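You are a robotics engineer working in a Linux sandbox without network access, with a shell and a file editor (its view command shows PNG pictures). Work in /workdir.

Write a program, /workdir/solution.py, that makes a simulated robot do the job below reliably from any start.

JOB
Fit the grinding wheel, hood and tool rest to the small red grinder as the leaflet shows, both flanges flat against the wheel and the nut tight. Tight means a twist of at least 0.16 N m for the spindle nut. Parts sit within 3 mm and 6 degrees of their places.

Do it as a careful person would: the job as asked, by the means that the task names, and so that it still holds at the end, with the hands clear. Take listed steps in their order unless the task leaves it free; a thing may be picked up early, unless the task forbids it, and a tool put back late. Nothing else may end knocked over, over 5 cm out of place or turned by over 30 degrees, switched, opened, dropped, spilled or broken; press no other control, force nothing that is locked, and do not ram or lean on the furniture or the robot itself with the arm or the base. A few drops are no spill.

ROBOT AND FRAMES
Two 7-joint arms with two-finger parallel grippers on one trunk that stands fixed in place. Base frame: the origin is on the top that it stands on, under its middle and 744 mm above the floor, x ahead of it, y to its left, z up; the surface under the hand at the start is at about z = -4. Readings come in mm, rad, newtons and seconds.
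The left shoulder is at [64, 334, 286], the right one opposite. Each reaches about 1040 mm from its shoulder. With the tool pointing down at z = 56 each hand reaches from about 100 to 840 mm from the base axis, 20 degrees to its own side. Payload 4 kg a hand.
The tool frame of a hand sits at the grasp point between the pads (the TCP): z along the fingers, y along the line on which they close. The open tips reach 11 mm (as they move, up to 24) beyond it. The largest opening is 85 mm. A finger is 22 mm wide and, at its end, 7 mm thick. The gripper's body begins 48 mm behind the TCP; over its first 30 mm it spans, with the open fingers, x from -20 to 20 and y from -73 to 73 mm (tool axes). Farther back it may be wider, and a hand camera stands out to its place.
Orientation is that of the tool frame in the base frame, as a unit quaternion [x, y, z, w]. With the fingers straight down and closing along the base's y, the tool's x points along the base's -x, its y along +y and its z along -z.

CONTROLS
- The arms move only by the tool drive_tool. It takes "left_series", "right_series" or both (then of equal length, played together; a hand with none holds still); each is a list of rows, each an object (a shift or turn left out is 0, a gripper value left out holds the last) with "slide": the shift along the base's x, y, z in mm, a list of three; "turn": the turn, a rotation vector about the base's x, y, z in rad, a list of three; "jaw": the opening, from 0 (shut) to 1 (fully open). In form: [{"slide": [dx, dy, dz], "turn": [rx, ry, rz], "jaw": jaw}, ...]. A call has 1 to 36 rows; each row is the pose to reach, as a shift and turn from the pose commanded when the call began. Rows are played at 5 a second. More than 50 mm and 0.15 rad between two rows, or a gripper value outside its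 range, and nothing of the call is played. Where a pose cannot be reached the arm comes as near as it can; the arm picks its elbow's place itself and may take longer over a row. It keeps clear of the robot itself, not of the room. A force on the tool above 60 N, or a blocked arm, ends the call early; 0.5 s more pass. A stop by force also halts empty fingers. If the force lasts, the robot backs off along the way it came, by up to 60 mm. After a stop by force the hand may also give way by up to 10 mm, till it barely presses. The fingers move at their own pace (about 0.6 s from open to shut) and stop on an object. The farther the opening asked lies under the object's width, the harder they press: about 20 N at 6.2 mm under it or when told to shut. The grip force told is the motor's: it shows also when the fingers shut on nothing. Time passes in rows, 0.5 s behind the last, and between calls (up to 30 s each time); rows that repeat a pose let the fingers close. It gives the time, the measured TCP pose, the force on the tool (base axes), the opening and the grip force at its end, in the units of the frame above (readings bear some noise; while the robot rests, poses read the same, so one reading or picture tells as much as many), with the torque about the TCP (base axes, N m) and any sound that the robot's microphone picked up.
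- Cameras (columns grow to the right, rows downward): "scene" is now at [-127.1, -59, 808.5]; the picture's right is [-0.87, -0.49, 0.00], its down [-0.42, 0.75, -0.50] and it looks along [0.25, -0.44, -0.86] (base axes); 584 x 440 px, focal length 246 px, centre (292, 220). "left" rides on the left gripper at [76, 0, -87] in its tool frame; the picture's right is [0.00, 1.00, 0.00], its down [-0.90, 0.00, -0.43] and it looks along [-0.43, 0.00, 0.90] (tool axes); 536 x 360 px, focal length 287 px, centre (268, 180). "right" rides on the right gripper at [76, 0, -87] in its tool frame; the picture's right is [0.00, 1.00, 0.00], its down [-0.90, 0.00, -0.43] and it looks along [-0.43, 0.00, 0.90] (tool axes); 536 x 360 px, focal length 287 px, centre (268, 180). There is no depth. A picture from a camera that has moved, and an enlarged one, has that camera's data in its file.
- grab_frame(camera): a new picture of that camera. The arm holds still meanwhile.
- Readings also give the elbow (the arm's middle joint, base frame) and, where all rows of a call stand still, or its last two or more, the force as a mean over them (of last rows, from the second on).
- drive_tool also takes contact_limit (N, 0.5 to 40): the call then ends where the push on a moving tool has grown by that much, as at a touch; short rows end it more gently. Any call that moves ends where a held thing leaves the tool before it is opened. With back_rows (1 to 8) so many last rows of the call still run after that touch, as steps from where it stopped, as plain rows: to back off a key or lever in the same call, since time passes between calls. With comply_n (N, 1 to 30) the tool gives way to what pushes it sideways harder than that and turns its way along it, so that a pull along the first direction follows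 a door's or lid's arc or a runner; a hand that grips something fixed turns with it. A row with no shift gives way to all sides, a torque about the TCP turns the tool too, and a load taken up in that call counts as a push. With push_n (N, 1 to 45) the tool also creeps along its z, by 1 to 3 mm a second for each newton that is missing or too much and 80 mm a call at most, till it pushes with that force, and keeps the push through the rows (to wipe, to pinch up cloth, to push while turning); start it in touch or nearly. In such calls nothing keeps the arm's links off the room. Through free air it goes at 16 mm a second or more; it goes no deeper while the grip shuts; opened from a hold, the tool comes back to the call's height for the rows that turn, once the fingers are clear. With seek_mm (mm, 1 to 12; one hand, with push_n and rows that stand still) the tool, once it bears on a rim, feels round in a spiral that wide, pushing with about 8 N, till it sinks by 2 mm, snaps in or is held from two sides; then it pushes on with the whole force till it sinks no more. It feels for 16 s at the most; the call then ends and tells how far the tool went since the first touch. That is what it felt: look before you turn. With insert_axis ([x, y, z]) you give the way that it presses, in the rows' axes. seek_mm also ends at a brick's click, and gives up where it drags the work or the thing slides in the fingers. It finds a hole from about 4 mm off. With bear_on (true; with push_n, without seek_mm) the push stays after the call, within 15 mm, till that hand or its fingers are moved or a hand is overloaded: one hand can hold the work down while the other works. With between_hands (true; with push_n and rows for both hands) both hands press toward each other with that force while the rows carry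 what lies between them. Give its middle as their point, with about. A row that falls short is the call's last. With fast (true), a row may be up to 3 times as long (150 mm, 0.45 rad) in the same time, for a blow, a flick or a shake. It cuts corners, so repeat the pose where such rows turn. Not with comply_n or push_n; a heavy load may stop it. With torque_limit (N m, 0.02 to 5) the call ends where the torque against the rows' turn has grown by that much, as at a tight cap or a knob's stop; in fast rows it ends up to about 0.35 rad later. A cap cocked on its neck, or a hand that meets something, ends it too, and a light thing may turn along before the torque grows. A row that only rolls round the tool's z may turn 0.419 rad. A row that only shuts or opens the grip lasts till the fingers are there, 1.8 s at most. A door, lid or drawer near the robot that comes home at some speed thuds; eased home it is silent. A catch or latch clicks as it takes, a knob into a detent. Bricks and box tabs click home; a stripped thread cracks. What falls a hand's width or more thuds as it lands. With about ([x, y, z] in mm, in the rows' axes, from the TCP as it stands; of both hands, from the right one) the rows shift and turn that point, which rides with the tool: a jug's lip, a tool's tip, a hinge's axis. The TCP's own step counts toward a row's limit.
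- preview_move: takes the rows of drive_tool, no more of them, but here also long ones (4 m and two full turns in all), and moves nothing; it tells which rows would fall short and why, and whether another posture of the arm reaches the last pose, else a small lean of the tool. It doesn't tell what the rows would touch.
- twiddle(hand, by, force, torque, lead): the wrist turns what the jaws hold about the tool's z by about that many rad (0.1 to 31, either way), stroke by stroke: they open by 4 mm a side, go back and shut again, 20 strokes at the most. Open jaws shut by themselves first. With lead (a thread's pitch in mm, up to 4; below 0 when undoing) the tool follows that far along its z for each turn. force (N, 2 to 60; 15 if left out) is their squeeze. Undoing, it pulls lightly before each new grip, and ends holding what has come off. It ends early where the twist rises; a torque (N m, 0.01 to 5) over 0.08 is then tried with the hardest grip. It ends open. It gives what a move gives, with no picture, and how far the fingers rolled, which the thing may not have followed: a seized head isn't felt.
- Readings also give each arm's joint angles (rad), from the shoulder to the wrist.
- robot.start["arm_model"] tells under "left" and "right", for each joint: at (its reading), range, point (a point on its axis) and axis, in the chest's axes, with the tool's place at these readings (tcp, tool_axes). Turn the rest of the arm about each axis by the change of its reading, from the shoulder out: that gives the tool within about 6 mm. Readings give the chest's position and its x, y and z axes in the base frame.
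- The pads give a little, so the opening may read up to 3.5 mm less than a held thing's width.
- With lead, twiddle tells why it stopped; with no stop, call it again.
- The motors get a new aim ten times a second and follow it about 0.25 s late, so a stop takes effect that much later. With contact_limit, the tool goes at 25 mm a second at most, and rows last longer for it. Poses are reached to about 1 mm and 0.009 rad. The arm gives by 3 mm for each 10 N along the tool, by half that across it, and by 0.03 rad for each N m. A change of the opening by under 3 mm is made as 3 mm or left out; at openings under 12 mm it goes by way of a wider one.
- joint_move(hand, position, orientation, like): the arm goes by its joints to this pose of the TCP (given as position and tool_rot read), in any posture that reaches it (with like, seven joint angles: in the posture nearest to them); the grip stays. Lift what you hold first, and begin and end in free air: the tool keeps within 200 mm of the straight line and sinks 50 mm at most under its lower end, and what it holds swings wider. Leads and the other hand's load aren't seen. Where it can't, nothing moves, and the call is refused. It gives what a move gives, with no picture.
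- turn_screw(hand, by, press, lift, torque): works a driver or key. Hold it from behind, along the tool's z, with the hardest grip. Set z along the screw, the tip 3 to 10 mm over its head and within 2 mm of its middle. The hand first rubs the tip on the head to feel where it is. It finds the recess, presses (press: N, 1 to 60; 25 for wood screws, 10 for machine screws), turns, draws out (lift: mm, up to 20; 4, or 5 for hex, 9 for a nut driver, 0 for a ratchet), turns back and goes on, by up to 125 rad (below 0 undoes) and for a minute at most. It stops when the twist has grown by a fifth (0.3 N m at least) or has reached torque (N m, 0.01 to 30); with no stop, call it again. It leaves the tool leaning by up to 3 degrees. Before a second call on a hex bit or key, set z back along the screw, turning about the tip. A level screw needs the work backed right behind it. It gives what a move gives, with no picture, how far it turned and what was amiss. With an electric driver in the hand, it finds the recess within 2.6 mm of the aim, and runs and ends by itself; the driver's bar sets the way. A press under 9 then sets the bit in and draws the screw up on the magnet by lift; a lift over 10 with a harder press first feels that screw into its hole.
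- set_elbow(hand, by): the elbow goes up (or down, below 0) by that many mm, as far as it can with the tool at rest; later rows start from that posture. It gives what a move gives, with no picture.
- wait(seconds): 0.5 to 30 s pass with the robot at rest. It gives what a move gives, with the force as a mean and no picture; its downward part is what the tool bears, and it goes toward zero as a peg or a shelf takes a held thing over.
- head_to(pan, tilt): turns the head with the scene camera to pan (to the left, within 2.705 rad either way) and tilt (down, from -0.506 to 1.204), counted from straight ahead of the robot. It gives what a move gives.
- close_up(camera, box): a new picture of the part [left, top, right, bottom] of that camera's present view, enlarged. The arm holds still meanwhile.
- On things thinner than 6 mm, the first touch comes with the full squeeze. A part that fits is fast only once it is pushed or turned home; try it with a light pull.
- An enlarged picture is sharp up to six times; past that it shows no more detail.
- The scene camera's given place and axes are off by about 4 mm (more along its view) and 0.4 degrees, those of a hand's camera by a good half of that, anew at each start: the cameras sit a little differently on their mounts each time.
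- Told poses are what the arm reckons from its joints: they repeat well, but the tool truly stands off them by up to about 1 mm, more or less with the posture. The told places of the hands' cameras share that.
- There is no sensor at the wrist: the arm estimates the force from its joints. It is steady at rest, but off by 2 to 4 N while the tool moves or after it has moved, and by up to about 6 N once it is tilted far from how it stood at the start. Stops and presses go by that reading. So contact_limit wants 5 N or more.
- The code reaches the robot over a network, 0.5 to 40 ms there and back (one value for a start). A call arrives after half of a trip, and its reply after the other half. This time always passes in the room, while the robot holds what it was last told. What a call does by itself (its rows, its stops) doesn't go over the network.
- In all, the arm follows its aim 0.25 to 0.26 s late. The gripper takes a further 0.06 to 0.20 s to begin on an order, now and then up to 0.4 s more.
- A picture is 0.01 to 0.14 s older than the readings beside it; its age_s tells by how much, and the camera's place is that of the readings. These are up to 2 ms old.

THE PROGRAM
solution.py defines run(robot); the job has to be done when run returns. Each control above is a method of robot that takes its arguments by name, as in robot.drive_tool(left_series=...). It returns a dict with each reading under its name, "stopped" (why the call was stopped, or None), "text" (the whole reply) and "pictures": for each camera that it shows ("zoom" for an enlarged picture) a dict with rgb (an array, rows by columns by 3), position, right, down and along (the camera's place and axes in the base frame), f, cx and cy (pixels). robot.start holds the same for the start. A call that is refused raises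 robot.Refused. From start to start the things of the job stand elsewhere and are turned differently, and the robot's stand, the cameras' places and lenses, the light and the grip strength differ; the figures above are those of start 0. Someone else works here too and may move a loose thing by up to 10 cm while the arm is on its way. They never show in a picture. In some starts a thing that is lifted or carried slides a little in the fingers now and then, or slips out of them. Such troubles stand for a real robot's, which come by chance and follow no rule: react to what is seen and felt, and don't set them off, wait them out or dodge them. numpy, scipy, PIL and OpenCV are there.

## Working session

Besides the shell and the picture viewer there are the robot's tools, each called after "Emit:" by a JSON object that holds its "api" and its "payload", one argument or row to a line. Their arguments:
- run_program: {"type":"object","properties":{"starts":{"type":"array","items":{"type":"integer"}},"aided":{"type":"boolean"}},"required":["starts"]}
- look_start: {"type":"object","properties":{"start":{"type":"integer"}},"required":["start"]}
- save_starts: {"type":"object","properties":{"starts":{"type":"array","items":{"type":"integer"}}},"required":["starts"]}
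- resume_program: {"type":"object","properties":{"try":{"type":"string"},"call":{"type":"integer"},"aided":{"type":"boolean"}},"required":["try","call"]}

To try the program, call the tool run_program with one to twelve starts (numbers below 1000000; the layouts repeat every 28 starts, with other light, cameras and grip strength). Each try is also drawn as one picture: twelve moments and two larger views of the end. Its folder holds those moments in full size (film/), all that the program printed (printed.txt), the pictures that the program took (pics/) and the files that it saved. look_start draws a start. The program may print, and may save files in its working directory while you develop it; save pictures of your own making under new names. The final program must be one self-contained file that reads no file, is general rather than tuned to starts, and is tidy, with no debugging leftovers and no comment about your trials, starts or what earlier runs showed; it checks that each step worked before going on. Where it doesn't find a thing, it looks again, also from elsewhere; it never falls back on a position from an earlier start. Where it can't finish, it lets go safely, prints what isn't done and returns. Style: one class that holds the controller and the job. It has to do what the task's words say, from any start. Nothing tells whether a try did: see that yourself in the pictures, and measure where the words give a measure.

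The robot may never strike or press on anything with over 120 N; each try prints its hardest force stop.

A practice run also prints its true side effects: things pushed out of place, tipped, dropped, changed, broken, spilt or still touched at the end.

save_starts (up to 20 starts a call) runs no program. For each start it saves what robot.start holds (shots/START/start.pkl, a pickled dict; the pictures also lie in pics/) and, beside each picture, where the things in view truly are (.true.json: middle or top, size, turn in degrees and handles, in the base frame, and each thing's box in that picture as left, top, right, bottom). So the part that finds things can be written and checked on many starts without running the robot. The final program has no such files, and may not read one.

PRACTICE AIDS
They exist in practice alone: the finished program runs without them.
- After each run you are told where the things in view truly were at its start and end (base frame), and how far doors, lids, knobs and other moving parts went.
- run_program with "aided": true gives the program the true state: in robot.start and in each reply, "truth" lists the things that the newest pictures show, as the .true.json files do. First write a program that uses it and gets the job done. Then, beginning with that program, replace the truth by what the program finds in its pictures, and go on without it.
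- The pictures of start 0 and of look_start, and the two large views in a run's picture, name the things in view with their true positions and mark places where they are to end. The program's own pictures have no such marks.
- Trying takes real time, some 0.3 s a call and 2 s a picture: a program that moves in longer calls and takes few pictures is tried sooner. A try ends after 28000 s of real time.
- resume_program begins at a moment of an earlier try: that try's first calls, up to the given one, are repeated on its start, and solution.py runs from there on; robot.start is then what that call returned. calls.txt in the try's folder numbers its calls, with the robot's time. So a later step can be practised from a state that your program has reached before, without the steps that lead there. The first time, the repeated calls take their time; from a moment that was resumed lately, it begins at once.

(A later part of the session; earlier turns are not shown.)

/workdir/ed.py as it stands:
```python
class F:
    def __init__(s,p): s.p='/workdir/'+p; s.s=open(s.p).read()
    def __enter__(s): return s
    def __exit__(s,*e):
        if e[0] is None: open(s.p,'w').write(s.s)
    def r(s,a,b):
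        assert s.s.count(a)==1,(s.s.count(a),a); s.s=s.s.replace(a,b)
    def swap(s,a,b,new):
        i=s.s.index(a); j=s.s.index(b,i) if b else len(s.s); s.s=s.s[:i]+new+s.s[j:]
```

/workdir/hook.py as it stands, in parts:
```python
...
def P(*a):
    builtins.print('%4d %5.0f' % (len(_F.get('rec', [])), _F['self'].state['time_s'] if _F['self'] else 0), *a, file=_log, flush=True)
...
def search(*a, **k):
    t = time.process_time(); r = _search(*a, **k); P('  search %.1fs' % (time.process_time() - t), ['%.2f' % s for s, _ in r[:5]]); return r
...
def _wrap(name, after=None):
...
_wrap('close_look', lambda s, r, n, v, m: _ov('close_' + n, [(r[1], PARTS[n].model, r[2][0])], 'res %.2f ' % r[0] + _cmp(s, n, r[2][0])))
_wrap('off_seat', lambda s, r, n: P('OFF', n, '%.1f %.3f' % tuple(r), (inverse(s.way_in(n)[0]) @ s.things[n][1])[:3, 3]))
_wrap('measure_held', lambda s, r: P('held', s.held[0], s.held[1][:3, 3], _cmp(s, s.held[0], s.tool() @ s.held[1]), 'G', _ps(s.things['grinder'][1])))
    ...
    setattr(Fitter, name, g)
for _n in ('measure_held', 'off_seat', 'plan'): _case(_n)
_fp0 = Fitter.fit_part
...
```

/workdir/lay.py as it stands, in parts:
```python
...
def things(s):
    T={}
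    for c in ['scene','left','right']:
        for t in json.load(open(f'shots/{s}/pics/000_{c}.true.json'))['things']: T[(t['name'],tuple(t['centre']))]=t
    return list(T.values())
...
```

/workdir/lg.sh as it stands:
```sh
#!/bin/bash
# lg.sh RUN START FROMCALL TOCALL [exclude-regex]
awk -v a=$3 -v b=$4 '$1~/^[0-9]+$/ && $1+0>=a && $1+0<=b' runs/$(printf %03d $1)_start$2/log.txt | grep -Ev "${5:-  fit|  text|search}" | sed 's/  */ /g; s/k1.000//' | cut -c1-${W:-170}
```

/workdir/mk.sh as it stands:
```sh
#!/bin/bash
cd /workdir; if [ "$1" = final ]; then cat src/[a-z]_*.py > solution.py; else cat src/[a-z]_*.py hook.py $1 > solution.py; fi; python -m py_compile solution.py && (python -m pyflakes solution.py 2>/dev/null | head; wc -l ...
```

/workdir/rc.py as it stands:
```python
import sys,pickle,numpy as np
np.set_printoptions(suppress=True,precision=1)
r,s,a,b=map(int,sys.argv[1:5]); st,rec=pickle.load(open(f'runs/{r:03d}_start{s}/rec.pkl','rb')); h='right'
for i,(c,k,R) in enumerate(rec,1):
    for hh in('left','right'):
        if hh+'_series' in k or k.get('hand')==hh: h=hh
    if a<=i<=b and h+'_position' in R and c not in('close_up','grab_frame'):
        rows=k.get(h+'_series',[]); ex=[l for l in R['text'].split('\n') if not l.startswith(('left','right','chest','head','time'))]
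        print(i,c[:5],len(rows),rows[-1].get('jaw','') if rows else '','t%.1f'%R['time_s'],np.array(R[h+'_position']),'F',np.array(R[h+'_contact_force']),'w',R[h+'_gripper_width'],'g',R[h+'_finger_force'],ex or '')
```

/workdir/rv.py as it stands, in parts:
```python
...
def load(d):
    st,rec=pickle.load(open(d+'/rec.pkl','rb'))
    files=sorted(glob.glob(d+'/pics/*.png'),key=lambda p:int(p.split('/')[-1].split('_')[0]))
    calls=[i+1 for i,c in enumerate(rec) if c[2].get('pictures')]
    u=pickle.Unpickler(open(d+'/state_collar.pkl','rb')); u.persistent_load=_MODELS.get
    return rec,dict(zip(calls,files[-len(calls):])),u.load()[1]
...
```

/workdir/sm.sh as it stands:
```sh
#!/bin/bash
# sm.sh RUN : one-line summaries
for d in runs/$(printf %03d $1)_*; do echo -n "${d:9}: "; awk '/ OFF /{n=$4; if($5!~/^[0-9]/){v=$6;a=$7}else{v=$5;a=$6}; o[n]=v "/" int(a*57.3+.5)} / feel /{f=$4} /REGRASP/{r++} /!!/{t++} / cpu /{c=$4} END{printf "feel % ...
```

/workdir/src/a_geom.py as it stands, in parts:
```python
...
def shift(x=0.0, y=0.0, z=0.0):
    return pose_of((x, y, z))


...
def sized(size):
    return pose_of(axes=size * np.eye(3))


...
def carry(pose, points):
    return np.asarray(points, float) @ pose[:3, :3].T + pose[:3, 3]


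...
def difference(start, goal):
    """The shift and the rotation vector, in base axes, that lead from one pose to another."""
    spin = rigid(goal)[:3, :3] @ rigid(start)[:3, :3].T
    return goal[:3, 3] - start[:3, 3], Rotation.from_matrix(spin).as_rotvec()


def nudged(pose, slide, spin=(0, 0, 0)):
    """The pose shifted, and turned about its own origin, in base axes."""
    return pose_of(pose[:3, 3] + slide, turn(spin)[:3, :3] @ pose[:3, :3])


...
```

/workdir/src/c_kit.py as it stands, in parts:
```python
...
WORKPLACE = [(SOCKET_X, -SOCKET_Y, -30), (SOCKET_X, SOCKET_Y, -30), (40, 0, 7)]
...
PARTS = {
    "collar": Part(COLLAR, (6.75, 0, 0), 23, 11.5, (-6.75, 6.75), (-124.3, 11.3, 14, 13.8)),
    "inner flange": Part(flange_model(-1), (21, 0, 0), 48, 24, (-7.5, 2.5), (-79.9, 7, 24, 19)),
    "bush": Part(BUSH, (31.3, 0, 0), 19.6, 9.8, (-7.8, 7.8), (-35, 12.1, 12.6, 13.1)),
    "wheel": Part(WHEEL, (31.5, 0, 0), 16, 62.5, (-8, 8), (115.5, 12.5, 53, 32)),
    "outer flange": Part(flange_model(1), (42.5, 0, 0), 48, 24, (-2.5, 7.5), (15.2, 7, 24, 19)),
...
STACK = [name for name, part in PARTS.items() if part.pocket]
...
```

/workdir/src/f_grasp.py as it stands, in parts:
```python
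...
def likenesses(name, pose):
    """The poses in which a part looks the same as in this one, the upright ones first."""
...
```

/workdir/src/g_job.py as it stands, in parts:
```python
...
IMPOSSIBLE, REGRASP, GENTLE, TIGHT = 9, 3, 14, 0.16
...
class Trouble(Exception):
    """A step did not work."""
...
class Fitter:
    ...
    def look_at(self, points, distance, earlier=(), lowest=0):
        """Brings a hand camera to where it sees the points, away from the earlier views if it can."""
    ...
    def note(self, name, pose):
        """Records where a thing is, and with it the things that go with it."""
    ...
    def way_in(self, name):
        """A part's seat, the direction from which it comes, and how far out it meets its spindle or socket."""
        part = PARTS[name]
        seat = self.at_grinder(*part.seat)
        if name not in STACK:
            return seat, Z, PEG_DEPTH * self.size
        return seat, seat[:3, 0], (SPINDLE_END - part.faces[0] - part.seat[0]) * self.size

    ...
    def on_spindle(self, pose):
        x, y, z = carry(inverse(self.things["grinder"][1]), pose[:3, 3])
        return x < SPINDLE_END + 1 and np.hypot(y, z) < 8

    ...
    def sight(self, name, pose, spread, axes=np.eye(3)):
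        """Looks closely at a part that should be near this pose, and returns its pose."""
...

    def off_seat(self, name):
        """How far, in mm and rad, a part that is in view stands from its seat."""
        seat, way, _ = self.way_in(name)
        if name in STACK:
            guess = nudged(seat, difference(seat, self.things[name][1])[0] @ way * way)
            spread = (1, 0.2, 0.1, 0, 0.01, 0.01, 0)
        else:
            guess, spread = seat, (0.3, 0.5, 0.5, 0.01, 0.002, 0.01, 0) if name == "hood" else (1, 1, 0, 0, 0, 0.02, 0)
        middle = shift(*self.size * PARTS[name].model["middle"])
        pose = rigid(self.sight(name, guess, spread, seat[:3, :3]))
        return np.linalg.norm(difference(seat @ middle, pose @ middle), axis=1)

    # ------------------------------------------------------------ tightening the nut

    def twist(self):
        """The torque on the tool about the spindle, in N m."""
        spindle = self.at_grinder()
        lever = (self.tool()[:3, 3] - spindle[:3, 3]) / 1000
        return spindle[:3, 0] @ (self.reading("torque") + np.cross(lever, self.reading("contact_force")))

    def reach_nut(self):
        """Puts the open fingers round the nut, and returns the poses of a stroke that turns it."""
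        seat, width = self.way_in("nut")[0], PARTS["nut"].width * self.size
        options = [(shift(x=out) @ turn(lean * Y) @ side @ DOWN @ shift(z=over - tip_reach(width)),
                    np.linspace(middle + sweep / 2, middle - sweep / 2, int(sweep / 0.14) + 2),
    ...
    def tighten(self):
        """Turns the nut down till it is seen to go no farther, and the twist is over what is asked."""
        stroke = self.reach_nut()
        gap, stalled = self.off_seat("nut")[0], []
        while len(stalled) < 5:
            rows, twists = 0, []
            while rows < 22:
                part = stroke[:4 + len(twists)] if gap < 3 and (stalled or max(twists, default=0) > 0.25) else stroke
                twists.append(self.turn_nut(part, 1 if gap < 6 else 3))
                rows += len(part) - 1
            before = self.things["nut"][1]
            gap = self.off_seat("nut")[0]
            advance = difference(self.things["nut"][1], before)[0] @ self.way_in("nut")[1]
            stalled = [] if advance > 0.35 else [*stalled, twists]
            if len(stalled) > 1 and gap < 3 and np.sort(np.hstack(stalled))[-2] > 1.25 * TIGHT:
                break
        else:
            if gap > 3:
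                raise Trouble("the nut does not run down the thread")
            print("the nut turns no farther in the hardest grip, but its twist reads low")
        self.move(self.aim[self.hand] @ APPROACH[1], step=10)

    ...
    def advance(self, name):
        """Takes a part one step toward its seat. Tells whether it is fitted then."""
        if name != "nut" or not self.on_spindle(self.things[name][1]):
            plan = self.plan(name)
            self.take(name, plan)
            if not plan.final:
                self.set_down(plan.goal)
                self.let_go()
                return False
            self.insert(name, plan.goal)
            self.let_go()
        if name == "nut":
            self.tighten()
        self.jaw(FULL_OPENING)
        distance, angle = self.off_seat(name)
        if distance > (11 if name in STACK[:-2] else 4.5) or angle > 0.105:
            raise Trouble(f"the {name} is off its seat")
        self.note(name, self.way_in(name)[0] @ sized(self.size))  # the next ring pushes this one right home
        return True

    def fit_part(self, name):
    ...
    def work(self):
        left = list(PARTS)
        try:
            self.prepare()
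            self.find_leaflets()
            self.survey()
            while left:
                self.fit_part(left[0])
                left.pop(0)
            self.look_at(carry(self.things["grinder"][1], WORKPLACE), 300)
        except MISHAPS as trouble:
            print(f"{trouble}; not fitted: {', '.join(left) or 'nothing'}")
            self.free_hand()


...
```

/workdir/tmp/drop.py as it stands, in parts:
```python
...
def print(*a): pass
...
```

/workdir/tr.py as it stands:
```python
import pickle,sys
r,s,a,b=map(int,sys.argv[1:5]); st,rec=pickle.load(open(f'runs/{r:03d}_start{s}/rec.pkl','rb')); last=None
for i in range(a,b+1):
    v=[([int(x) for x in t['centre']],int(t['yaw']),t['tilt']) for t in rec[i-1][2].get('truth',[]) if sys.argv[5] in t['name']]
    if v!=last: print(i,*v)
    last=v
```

```bash
cd /workdir; ./sm.sh 34; grep -l leant runs/034*/log.txt; grep -h "leant" runs/034*/log.txt | cut -c1-150 | head; grep -B7 -m1 '!!' runs/034_start43/log.txt | sed 's/  */ /g' | cut -c1-170;  grep -E "!!|PLAN|note|held|push" runs/034_start45/log.txt | awk '$1>170' | sed 's/  */ /g' | cut -c1-180 | head -24
```

```text
start35: feel -0.6 inn 3.4/0 nut 0.3/0 whe 6.2/0 bus 0.2/0 hoo 0.9/2 out 2.2/0 too 0.5/0 col 0.4/1 regr 0 tr 0 cpu 74
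   n35 9:-6 9:41 9:23 9:23 9:38 3:67 4:59 5:7 6:44 7:47
start36: feel -0.8 inn 1.0/0 nut 0.6/0 whe 1.0/0 bus 0.4/1 hoo 1.4/1 out 0.3/0 too 0.8/1 col 0.3/0 regr 0 tr 1 cpu 82
   n51 6:-3 7:44 9:10 9:0 9:7 3:-1 4:61 5:15 6:7 7:53
start37: feel -0.3 inn 0.4/1 nut 0.4/1 whe 1.0/1 bus 0.6/1 hoo 0.7/1 out 0.6/1 too 1.0/0 col 0.3/0 regr 1 tr 3 cpu 127
   n65 6:-18 6:-7 6:1 6:-7 6:2 3:26 4:32 5:48 6:-9 6:-13
start41: feel 1.4 inn 0.9/0 nut 0.7/0 whe 1.2/0 bus 0.8/0 hoo 2.7/1 out 2.5/0 too 0.6/0 col 0.9/1 regr 0 tr 0 cpu 97
   n45 9:-3 9:36 4:45 5:36 6:-1 3:11 4:36 5:47 6:7 7:64
start42: feel 0.6 inn 1.1/0 nut 0.4/0 whe 1.3/0 bus 1.3/0 hoo 1.1/1 out 1.1/0 too 0.8/0 col 1.5/1 regr 0 tr 1 cpu 106
   n44 9:0 9:0 9:3 9:2 9:8 3:44 4:20 5:20 6:5 7:32
start43: feel -2.6 inn 0.9/0 nut 0.6/0 whe 0.8/0 bus 1.9/1 hoo 0.7/1 out 1.6/0 too 0.5/0 col 0.7/0 regr 0 tr 1 cpu 90
   n41 9:19 9:13 9:15 9:40 5:58 3:42 4:-10 5:66 6:12 7:3
start44: feel -1.4 inn 0.8/0 nut 0.8/1 whe 0.5/0 bus 1.1/0 hoo 2.2/1 out 0.8/1 too 1.2/0 col 0.9/1 regr 0 tr 0 cpu 75
   n53 6:12 7:26 9:13 9:26 5:20 3:-29 4:42 5:8 6:18 7:47
start45: feel -0.8 inn 0.4/0 nut 0.3/1 whe 1.3/0 bus 0.6/0 hoo 1.8/2 out 0.4/1 too 0.6/0 col 0.7/0 regr 3 tr 6 cpu 253
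   n54 6:27 4:21 5:17 6:-4 6:28 3:38 4:37 5:27 6:-8 6:-2
start46: feel -0.6 inn 0.5/0 nut 0.3/0 whe 1.0/0 bus 0.2/0 hoo 2.1/2 out 0.8/0 too 1.2/0 col 0.3/1 regr 0 tr 0 cpu 67
   n35 9:3 9:32 9:0 9:37 5:4 3:30 4:8 5:2 6:21 7:73
start47: feel -0.4 inn 1.6/1 nut 0.8/0 whe 1.1/0 bus 1.6/0 hoo 1.5/2 out 0.9/0 too 0.7/0 col 0.8/1 regr 0 tr 0 cpu 73
   n36 9:51 9:37 4:20 5:19 6:61 3:29 4:1 5:-5 6:60 7:35
start48: feel -0.7 inn 0.3/0 nut 0.2/0 whe 0.7/1 bus 0.4/1 hoo 1.5/2 out 0.7/1 too 0.2/0 col 1.0/0 regr 0 tr 0 cpu 78
   n56 9:1 9:12 9:0 9:11 9:12 3:59 4:32 5:17 6:9 7:32
start49: feel 0.4 inn 1.4/0 nut 0.7/1 whe 1.2/1 bus 1.0/1 hoo 0.7/1 out 1.1/0 too 0.2/0 col 1.2/0 regr 0 tr 0 cpu 152
   n49 3:-20 4:0 5:12 6:0 7:8 3:36 4:7 5:7 6:15 7:-10
 105 169 fit 38 sight_collar share 0.85 127 [ 176.4 -538.4 88.7] y-94.3 t0.1 k0.952 f1274 score 0.85
 105 169 sight collar [ 176.4 -538.4 88.7] y-94.3 t0.1 k0.952 ERR [-0.6 1.6 -0.3] true [177.0, -540.0, 89.0] yaw -4.0 tilt 90
 105 169 OFF collar 0.7 0.003 [0.6 0.1 0. ]
 105 169 note collar [ 176.3 -537.8 88.7] y-94.1 t0.0 k0.952 ERR [-0.7 2.2 -0.3] true [177.0, -540.0, 89.0] yaw -4.0 tilt 90
 105 169 PLAN inner flange right final w46 c0.0 tips [ 0. 0. -8.] z [ 0. -0. -1.] x [1. 0. 0.] tilts 9 0
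 108 174 travel right [ 104.6 -680.9 166.8] tilt 0.15 [-2.1 0.6 1.1 1.9 -0.7 1.2 1.5] plan [-1.4 0.4 0. 1.9 -0.1 1. 0.9]
 109 174 fit 39 sight_inner flange share 0.36 146 [ 87.1 -671.3 24.9] y-124.1 t8.6 k0.957 f1423 score 0.36
 109 174 !! sight the inner flange is not where it should be 
 174 276 fit 56 measure_held_wheel share 0.79 100 [207.8 126.4 74.4] y-132.0 t1.9 k0.984 f317 score 1.57
 174 276 held wheel [-0.9 -0.1 70.8] ERR [-1.2 0.4 -0.6] true [209.0, 126.0, 75.0] yaw -42.0 tilt 90 G [266. 191.3 92.5] y-131.7 t0.0 k0.979
 178 283 push True [-0.5 -0.3 0.1] F [ 3.5 0. -2.8] ERR [-0.5 0.5 -0.4] true [246.0, 168.0, 93.0] yaw -41.0 tilt 89
 183 287 note wheel [245.4 168.2 92.5] y-131.7 t0.0 k0.979 ERR [-0.6 0.2 1.5] true [246.0, 168.0, 91.0] yaw -42.0 tilt 90
 183 287 PLAN outer flange left final w47 c1.0 tips [ 9.4 0. -7.8] z [-0.2 -0. -1. ] x [ 1. 0. -0.2] tilts 11 11
 199 312 fit 60 measure_held_outer flange share 0.52 229 [212.1 130. 92.9] y-131.8 t0.3 k0.979 f549 score 1.54
 199 312 held outer flange [-11. -0.1 15.3] ERR [-0.6 0.2 -0.1] true [211.0, 128.0, 93.0] yaw -42.0 tilt 90 G [266.6 191.6 92.5] y-131.8 t0.0 k0.979
 203 321 text drive_tool ['the left tool went since the first touch: [3.4, 4.3, 0.0]', 'stopped in row 5 (left hand): it sank and bears again, or is held from two sides; the comman
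 203 321 push True [-0.8 0.4 2. ] F [ 1.3 -0.3 1.4] ERR [7.1 8.8 2.3] true [231.0, 150.0, 92.0] yaw -44.0 tilt 100
 208 325 !! sight the outer flange is not where it should be 
 226 348 note outer flange [231. 151. 91.8] y-130.3 t21.2 k0.979 ERR [-0.6 0.1 0.8] true [230.0, 149.0, 91.0] yaw -40.0 tilt 90
 226 348 PLAN outer flange left final w47 c1.0 tips [ 9.4 0. -7.8] z [-0.2 -0. -1. ] x [ 1. 0. -0.2] tilts 12 11
 241 368 fit 72 measure_held_outer flange share 0.57 225 [212.1 129.8 92.6] y-131.7 t2.4 k0.979 f547 score 1.47
 241 368 held outer flange [-10.8 0. 14.8] ERR [-1.6 -0. 0.5] true [212.0, 128.0, 92.0] yaw -42.0 tilt 92 G [266.6 191.7 92.5] y-131.8 t0.0 k0.979
 244 375 push True [ 0.8 0.5 -0. ] F [11.2 -1.4 0.5] ERR [-1.1 -0.1 0.3] true [238.0, 158.0, 92.0] yaw -42.0 tilt 90
 245 375 !! let_go stopped in row 1 (left hand): the force on the tool passed its limit at 60 N (the readings are from after the stop); the commanded pose is now the measured one 
 263 398 note outer flange [238.7 159.4 92.6] y-131.8 t9.9 k0.979 ERR [-0.9 -0.4 0.6] true [238.0, 158.0, 92.0] yaw -42.0 tilt 90
 263 398 PLAN outer flange left final w47 c1.0 tips [ 9.4 0. -7.8] z [-0.2 -0. -1. ] x [ 1. 0. -0.2] tilts 11 11
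 278 418 fit 83 measure_held_outer flange share 0.66 226 [211.2 130.3 90.8] y-131.8 t0.0 k0.979 f555 score 1.59
 278 418 held outer flange [-11.8 0.3 13.8] ERR [-1.4 -0.5 -0.2] true [211.0, 129.0, 91.0] yaw -42.0 tilt 90 G [266.4 190.9 92.5] y-132.0 t0.0 k0.979
 281 424 push True [-0.6 -0.1 -0.5] F [ 7.9 -3.4 4.9] ERR [-0.8 0.6 -0.1] true [238.0, 158.0, 92.0] yaw -42.0 tilt 90
 286 428 note outer flange [238.6 159.9 92.5] y-132.0 t0.0 k0.979 ERR [-1. 0.1 0.5] true [238.0, 158.0, 92.0] yaw -42.0 tilt 90
 286 428 PLAN nut left final w33 c0.0 tips [ 0. 0. -8.] z [ 0. -0. -1.] x [1. 0. 0.] tilts 0 0
 301 448 fit 87 measure_held_nut share 0.83 146 [208.4 126.4 91.1] y-132.0 t0.2 k0.990 f617 score 1.81
```

```bash
cd /workdir && python rc.py 34 45 197 207 | cut -c1-130; python rc.py 34 45 241 249 | cut -c1-130; python tr.py 34 45 199 208 'wheel flange' | tr '\n' ' '; python - <<'E'
import pickle
st,rec=pickle.load(open('runs/034_start45/rec.pkl','rb'))
print([t for t in rec[-1][2]['truth'] if t['name'] in('spindle nut','wheel flange')])
E
grep -E "!!|PLAN|note" runs/034_start45/log.txt | awk '$1>500' | sed 's/  */ /g' | cut -c1-180 | head -24
```

```text
197 drive 1  t312.4 [202.8 119.7 105.6] F [-0.5 -0.6  0.2] w 46.8 g 38.6 
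200 drive 1  t313.6 [209.2 127.2 105. ] F [ 0.  -0.7  0.8] w 46.8 g 39.5 
201 drive 16  t317.4 [226.6 146.  107.2] F [-0.6  1.7  4.1] w 46.4 g 38.9 ["stopped in row 16 (left hand): the force on the tool c
202 drive 3  t318.5 [227.  146.4 107.2] F [-9.1 -3.9  6.7] w 46.4 g 39.5 
203 drive 5  t321.2 [230.4 150.6 107.2] F [-1.1 -0.8  1.4] w 46.4 g 38.3 ['the left tool went since the first touch: [3.4, 4.3, 0.
204 drive 1  t321.9 [230.4 150.6 107.2] F [-1.  -0.4  1.5] w 46.4 g 38.8 
205 drive 1 0.6635294117647058 t322.8 [230.4 150.6 107.1] F [-0.6  0.3  1.3] w 56.8 g 0.0 
206 drive 5  t324.3 [223.9 145.  152.1] F [ 0.9 -0.4  2.5] w 56.8 g 0.0 
207 drive 1 1.0 t325.4 [224.  145.  152.1] F [ 0.9 -0.3  2.7] w 85.2 g 0.1 
242 drive 1  t369.8 [209.5 128.5 105.7] F [-2.5  1.4  0.4] w 46.4 g 38.3 
243 drive 16  t373.4 [229.8 149.9 105.3] F [-1.3 -3.4  0.8] w 46.4 g 39.0 
244 drive 3  t374.6 [230.  150.1 105.4] F [-8.5 -7.4  0.5] w 46.4 g 38.4 
245 drive 1  t375.4 [230.5 150.6 106.7] F [ 1.7 -0.6  3.6] w 46.4 g 38.3 ['stops so far: 1, the hardest at 60 N', 'stopped in row 
246 drive 1  t376.1 [230.5 150.6 106.7] F [ 1.5 -0.6  3.7] w 46.4 g 38.1 ['stops so far: 1, the hardest at 60 N']
247 drive 1 0.6635294117647058 t377.0 [230.3 150.6 105.5] F [-0.5 -0.7  2.2] w 56.8 g 0.1 ['stops so far: 1, the hardest at 60 N']
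248 drive 5  t378.5 [225.7 145.5 149.9] F [-1.5 -0.7  0.4] w 56.8 g 0.1 ['stops so far: 1, the hardest at 60 N']
249 drive 1  t379.5 [225.6 145.6 149.7] F [-1.5 -0.6  0.7] w 56.4 g 0.1 ['stops so far: 1, the hardest at 60 N']
199 ([255, 177, 92], 138, 90) ([211, 128, 93], -42, 90) 200 ([255, 177, 92], 138, 90) ([217, 136, 92], -42, 90) 201 ([255, 177, 92], 138, 90) ([227, 146, 92], -44, 102) 202 ([255, 177, 92], 138, 90) ([227, 146, 92], -45, 101) 203 ([255, 177, 92], 138, 90) ([231, 150, 92], -44, 100) 205 ([255, 177, 92], 138, 90) ([230, 149, 91], -40, 90) [{'name': 'wheel flange', 'centre': [255.0, 177.0, 92.0], 'size': [47.0, 46.0, 10.0], 'yaw': 138.0, 'tilt': 90, 'foot_top_z': [67.0, 117.0]}, {'name': 'wheel flange', 'centre': [238.0, 158.0, 92.0], 'size': [47.0, 46.0, 10.0], 'yaw': -42.0, 'tilt': 90, 'foot_top_z': [65.0, 119.0]}, {'name': 'spindle nut', 'centre': [230.0, 149.0, 92.0], 'size': [33.0, 33.0, 13.0], 'yaw': 138.0, 'tilt': 90, 'foot_top_z': [69.0, 116.0]}]
 548 790 note nut [229. 149. 92.5] y-131.9 t0.0 k0.979 ERR [-1. -0. 0.5] true [230.0, 149.0, 92.0] yaw 138.0 tilt 90
 548 790 PLAN hood left final w12 c0.4 tips [ 0. 86.8 -3.2] z [ 0. -0. -1.] x [0. 1. 0.] tilts 2 0
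 572 827 note hood [246. 168.2 92.5] y-131.9 t0.0 k0.979 ERR [ 1.9 -0. 3. ] true [261.0, 153.0, 99.0] yaw -132.0 tilt 3
 572 827 PLAN tool rest left final w47 c0.4 tips [ -0. -8.6 -13. ] z [-0. -0.3 -1. ] x [-0. -1. 0.3] tilts 15 15
 582 840 !! take the tool rest has slipped 
 583 842 !! travel the tool rest has slipped 
 601 870 note tool rest [548. 314.3 11.4] y-52.9 t75.9 k0.979 ERR [-1.2 -0.5 -0.3] true [531.0, 301.0, 6.0] yaw -53.0 tilt 75
 601 870 PLAN tool rest left REGRASP [389.7 92.8 46.5] y-45.0 t0.0 k1.000 w47 c0.5 tips [ 0. 5.9 -9.4] z [ 0. 0.9 -0.4] x [0. 0.4 0.9] tilts 8 68
 619 935 PLAN tool rest right final w47 c0.2 tips [ 0. 0. -14.9] z [ 0. -0. -1.] x [0. 1. 0.] tilts 0 0
 630 953 !! sight the tool rest is not where it should be 
 648 980 note tool rest [324.7 71.7 -3.7] y141.1 t168.3 k0.979 ERR [-0.4 0. -0.6] true [322.0, 68.0, 20.0] yaw -39.0 tilt 168
 648 980 PLAN tool rest left REGRASP [474.8 183.6 12.1] y-45.0 t77.3 k1.000 w12 c1.4 tips [ 0. 0.8 -26.6] z [0. 0.5 0.9] x [-0. -0.9 0.5] tilts 42 73
 665 1047 !! travel the tool rest has slipped 
 683 1074 note tool rest [597.3 211.6 20.3] y123.6 t65.3 k0.979 ERR [-0.5 0. 0.5] true [610.0, 194.0, 10.0] yaw 123.0 tilt 66
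 683 1074 PLAN tool rest left REGRASP [458.5 167.3 46.5] y90.0 t0.0 k1.000 w31 c0.4 tips [ 8.5 0. -18.6] z [ 0.5 -0. -0.9] x [0.9 0. 0.5] tilts 35 30
 700 1132 PLAN tool rest right final w47 c0.2 tips [ -0. -6. -20.9] z [-0. 0. -1.] x [-0. -1. 0.] tilts 0 0
 730 1186 note tool rest [186. 221.4 91. ] y-131.6 t0.0 k0.979 ERR [-0. 0.4 0.4] true [186.0, 221.0, 67.0] yaw -132.0 tilt 0
```

```bash
cd /workdir && python rc.py 34 45 608 622 | cut -c1-110; python tr.py 34 45 604 632 'tool rest' | tr '\n' ' '; cat > tmp/sd.py <<'E'
import glob,re,collections,numpy as np
for f in sorted(glob.glob('runs/02[7-9]*/log.txt')+glob.glob('runs/03*/log.txt')):
    L=open(f).read().split('\n'); cur=None
    for l in L:
        m=re.match(r'\s*(\d+).*PLAN (hood|tool rest) (left|right) (final|REGRASP \[.*?\] y\S+ (t\S+)).* w(\d+) .*tilts (\d+) (\d+)',l)
        if m:
            if cur and cur[-1]=='?': cur[-1]='down'; prev=cur
            elif cur: prev=None
            else: prev=None
            cur=[f[5:-8],m[1],m[2],m[5],'w'+m[6],m[8],'?'] if m[5] else None
            if prev: pend=prev; cnt=0
        elif '!!' in l and cur and cur[-1]=='?' and not ('pend' in dir() and pend): cur[-1]='X'
        if 'pend' in dir() and pend and not m:
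            if '!!' in l: print(*pend,'FELL',l[14:60]); pend=None; cur=None
            elif re.search(r'\d sight',l):
                cnt+=1
                if cnt==2: print(*pend,'ok'); pend=None
E
echo; python - < tmp/sd.py
```

```text
608 drive 1 0.670617158487911 t906.9 [549.7 315.4  69.1] F [-0.2 -0.6  1.4] w 57.2 g 0.1 ['stops so far: 1, th
609 drive 2  t909.2 [543.7 311.3  24.1] F [0.2 0.2 2.3] w 57.2 g 0.1 ['stops so far: 1, the hardest at 60 N']
610 drive 1 0.0 t910.8 [544.6 311.6  24.4] F [1.3 0.5 0.9] w 47.2 g 38.4 ['stops so far: 1, the hardest at 60 
611 drive 5  t912.3 [544.6 311.7  56.6] F [-0.5 -0.9 -0.8] w 47.2 g 38.7 ['stops so far: 1, the hardest at 60 
612 drive 9  t914.9 [544.  311.  176.5] F [-0.2 -0.1 -0.1] w 47.2 g 39.0 ['stops so far: 1, the hardest at 60 
613 drive 36  t922.7 [414.3 138.7 150.2] F [ 1.2 -1.2  0.8] w 47.2 g 39.1 ['stops so far: 1, the hardest at 60
614 drive 9  t925.8 [379.4  83.4 177. ] F [ 3.4 -0.4  0.3] w 47.2 g 38.4 ['stops so far: 1, the hardest at 60 
615 drive 8  t927.9 [380.4  83.2  75.1] F [ 1.8 -1.1  0.3] w 47.2 g 38.7 ['stops so far: 1, the hardest at 60 
616 drive 16  t931.6 [380.3  83.5  44.3] F [ 3.3 -1.8 -0.6] w 47.2 g 39.4 ['stops so far: 1, the hardest at 60
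617 drive 1  t932.3 [380.2  83.7  44.1] F [ 3.2 -1.8 -0.6] w 47.2 g 38.8 ['stops so far: 1, the hardest at 60 
618 drive 1 0.6729411764705883 t933.4 [380.2  83.7  44.1] F [ 2.5 -2.3  1. ] w 57.6 g 0.0 ['stops so far: 1, t
619 drive 5  t934.9 [351.   54.   61.9] F [ 2.2 -1.2  0.8] w 57.6 g 0.0 ['stops so far: 1, the hardest at 60 N
620 drive 1  t936.2 [351.   54.   61.9] F [ 1.9 -1.1  0.6] w 57.6 g 0.1 ['stops so far: 1, the hardest at 60 N
621 drive 19  t940.5 [383.1 488.6 405.7] F [-0.6  1.3 -0.7] w 57.6 g 0.0 ['stops so far: 1, the hardest at 60 
622 drive 1  t941.2 [383.5 487.8 405.9] F [-1.3  0.3  0.8] w 57.6 g 0.1 ['stops so far: 1, the hardest at 60 N
604 ([531, 301, 6], -53, 75) 610 ([530, 301, 6], -53, 75) 611 ([531, 301, 38], -53, 75) 612 ([530, 301, 158], -53, 75) 613 ([414, 149, 127], -39, 20) 614 ([389, 94, 156], -45, 2) 615 ([390, 93, 55], -45, 2) 616 ([391, 93, 24], -45, 2) 617 ([391, 94, 23], -45, 2) 618 ([391, 94, 23], -45, 0) 629 ([319, 76, 31], -38, 154) 631 ([322, 68, 20], -39, 168) 
028_start14 554 tool rest t0.0 w48 45 down ok
030_start24 500 tool rest t0.0 w47 15 down ok
031_start33 504 tool rest t77.3 w46 2 down ok
031_start33 561 tool rest t0.0 w46 30 down ok
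032_start35 596 tool rest t67.0 w11 53 down ok
032_start35 614 tool rest t67.0 w31 38 down ok
032_start35 631 tool rest t67.0 w31 38 down ok
032_start35 648 tool rest t67.0 w31 38 down ok
032_start35 665 tool rest t67.0 w31 38 down ok
032_start35 682 tool rest t67.0 w31 38 down ok
032_start35 699 tool rest t67.0 w31 38 down ok
032_start36 577 hood t90.0 w18 15 down ok
032_start36 601 hood t90.0 w12 15 down ok
032_start36 641 hood t90.0 w12 0 down ok
032_start36 658 hood t90.0 w12 0 down ok
032_start36 675 hood t90.0 w12 0 down ok
032_start36 692 hood t90.0 w12 0 down ok
032_start36 709 hood t90.0 w12 0 down FELL sight the tool rest is not where it should be
032_start36 781 tool rest t67.0 w12 68 down ok
032_start36 804 tool rest t0.0 w31 60 down ok
032_start38 663 hood t44.0 w30 28 down ok
032_start38 767 tool rest t77.3 w46 28 down ok
032_start38 784 tool rest t77.3 w46 13 down ok
032_start38 801 tool rest t77.3 w46 2 down ok
032_start38 820 tool rest t77.3 w46 2 down ok
032_start38 837 tool rest t77.3 w46 2 down ok
032_start38 854 tool rest t77.3 w46 2 down ok
033_start36 437 hood t44.0 w20 65 down ok
033_start36 486 hood t90.0 w12 0 down ok
033_start36 532 hood t44.0 w12 59 down FELL sight the hood is not where it should be
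033_start38 504 tool rest t0.0 w46 0 down ok
033_start38 546 tool rest t67.0 w11 68 down ok
033_start38 591 tool rest t0.0 w30 45 down ok
033_start38 638 tool rest t67.0 w11 38 down ok
034_start37 600 tool rest t0.0 w45 60 down ok
034_start45 601 tool rest t0.0 w47 68 down ok
034_start45 683 tool rest t0.0 w31 30 down ok
```

```bash
cd /workdir && python rc.py 34 45 623 632 | cut -c1-90;  python rc.py 34 45 619 632 | grep -c thud; W=150 ./lg.sh 34 45 620 630
```

```text
623 joint 0  t944.8 [384.1 488.1 850.6] F [ 2.5 -2.   1.1] w 57.6 g 0.0 ['stops so far: 1,
624 joint 0  t948.4 [305.7 -67.4 405.8] F [0.8 0.3 0.7] w 85.2 g 0.1 ['stops so far: 1, th
625 drive 1  t949.2 [305.9 -67.2 405.8] F [0.7 0.2 0.7] w 85.2 g 0.0 ['stops so far: 1, th
626 drive 8 1.0 t951.3 [389.4  92.7 180.7] F [-1.  -1.3 -1.3] w 85.2 g 0.0 ['stops so far:
627 drive 1  t952.0 [389.6  92.8 181.6] F [-0.6 -1.2 -1. ] w 85.2 g 0.0 ['stops so far: 1,
629 drive 3 0.670617158487911 t953.2 [391.4  94.5  96.3] F [-1.   2.7  0.8] w 57.2 g 0.0 [
631 drive 1  t954.1 [391.3  94.5  96. ] F [-0.8  2.6  0. ] w 57.2 g 0.1 ['stops so far: 1,
632 drive 1 0.7905882352941177 t955.0 [391.3  94.5  96. ] F [-0.8  2.5 -0.1] w 67.2 g 0.0 
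0
 622 941 travel left [383.7 488. 405.7] tilt 0.00 [ 0.1 0.1 0.4 1.4 -0. 1.6 0.1] plan [ 0.5 0.1 -0. 1.4 -0. 1.6 0. ]
 623 945 jm left park [383.8 488.1 850.5] [0.5 0. 0. 0.3 0. 1.8 0. ] [ 0.1 -0. 0.4 0.3 0. 1.8 0. ]
 624 948 jm right use [306.1 -67. 405.7] [ 0.8 0.1 -0. 1.4 -0. 1.6 0. ] [ 0.7 0.1 0.1 1.4 -0. 1.6 0. ]
 627 952 travel right [390. 93. 181.6] tilt 0.00 [ 0.9 0.6 0. 1.4 -0. 1.1 0.1] plan [0.9 0.6 0. 1.4 0. 1.1 0.1]
 628 952 sight tool rest [390.5 94. 44.9] y-44.8 t1.2 k0.979 ERR [-0.8 -0.3 -1.7] true [391.0, 94.0, 23.0] yaw -45.0 tilt 0
 630 953 !! sight the tool rest is not where it should be 
```

```bash
cd /workdir && python - <<'E'
from ed import F
with F('src/g_job.py') as f:
    f.swap('''    def off_seat(self, name):''','''    # ------------------------------------------------------------ tightening''','''    def off_seat(self, name):
        """How far, in mm and rad, a part stood from its seat when it was last seen."""
        seat, middle = self.way_in(name)[0], shift(*self.size * PARTS[name].model["middle"])
        offsets = np.linalg.norm([difference(seat @ middle, pose @ middle)
                                  for pose in likenesses(name, self.things[name][1])], axis=2)
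        return offsets[offsets[:, 1].argmin()]

    def seated(self, name):
        """A ring may stand farther out as long as the outer flange is still to push it home."""
        distance, angle = self.off_seat(name)
        return distance < (11 if name in STACK[:-2] else 4.5) and angle < 0.105

    def inspect(self, name):
        """Looks at a part that should be on its seat, and tells how far off it is."""
        seat, way, _ = self.way_in(name)
        if name in STACK:
            guess = nudged(seat, difference(seat, self.things[name][1])[0] @ way * way)
            spread = (1, 0.2, 0.1, 0, 0.01, 0.01, 0)
        else:
            guess, spread = seat, (0.3, 0.5, 0.5, 0.01, 0.002, 0.01, 0) if name == "hood" else (1, 1, 0, 0, 0, 0.02, 0)
        self.sight(name, guess, spread, seat[:3, :3])
        return self.off_seat(name)[0]

''')
    f.r('''gap, stalled = self.off_seat("nut")[0], []''','''gap, stalled = self.inspect("nut"), []''')
    f.r('''gap = self.off_seat("nut")[0]''','''gap = self.inspect("nut")''')
    f.r('''        if name != "nut" or not self.on_spindle(self.things[name][1]):''','''        if not (self.on_spindle(self.things[name][1]) if name == "nut" else self.seated(name)):''')
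    f.r('''        distance, angle = self.off_seat(name)
        if distance > (11 if name in STACK[:-2] else 4.5) or angle > 0.105:
            raise Trouble(f"the {name} is off its seat")
        self.note(name, self.way_in(name)[0] @ sized(self.size))  # the next ring pushes this one right home
''','''        self.inspect(name)
        if not self.seated(name):
            raise Trouble(f"the {name} is off its seat")
        self.note(name, self.way_in(name)[0] @ sized(self.size))
''')
    f.r('''            self.look_at(carry(self.things["grinder"][1], WORKPLACE), 300)
''','''            self.look_at(carry(self.things["grinder"][1], WORKPLACE), 300)
            self.fit_part("hood")  # it sits loose, and may have been touched since
''')
with F('hook.py') as f:
    f.r("_wrap('off_seat', lambda s, r, n: P('OFF', n, '%.1f %.3f' % tuple(r),","_wrap('inspect', lambda s, r, n: P('OFF', n, '%.1f %.3f' % tuple(s.off_seat(n)),")
    f.r("('measure_held', 'off_seat', 'plan')","('measure_held', 'inspect', 'plan')")
E
./mk.sh; awk 'length>120' src/*.py; python -c "import solution"
```

```text
1814 solution.py
```

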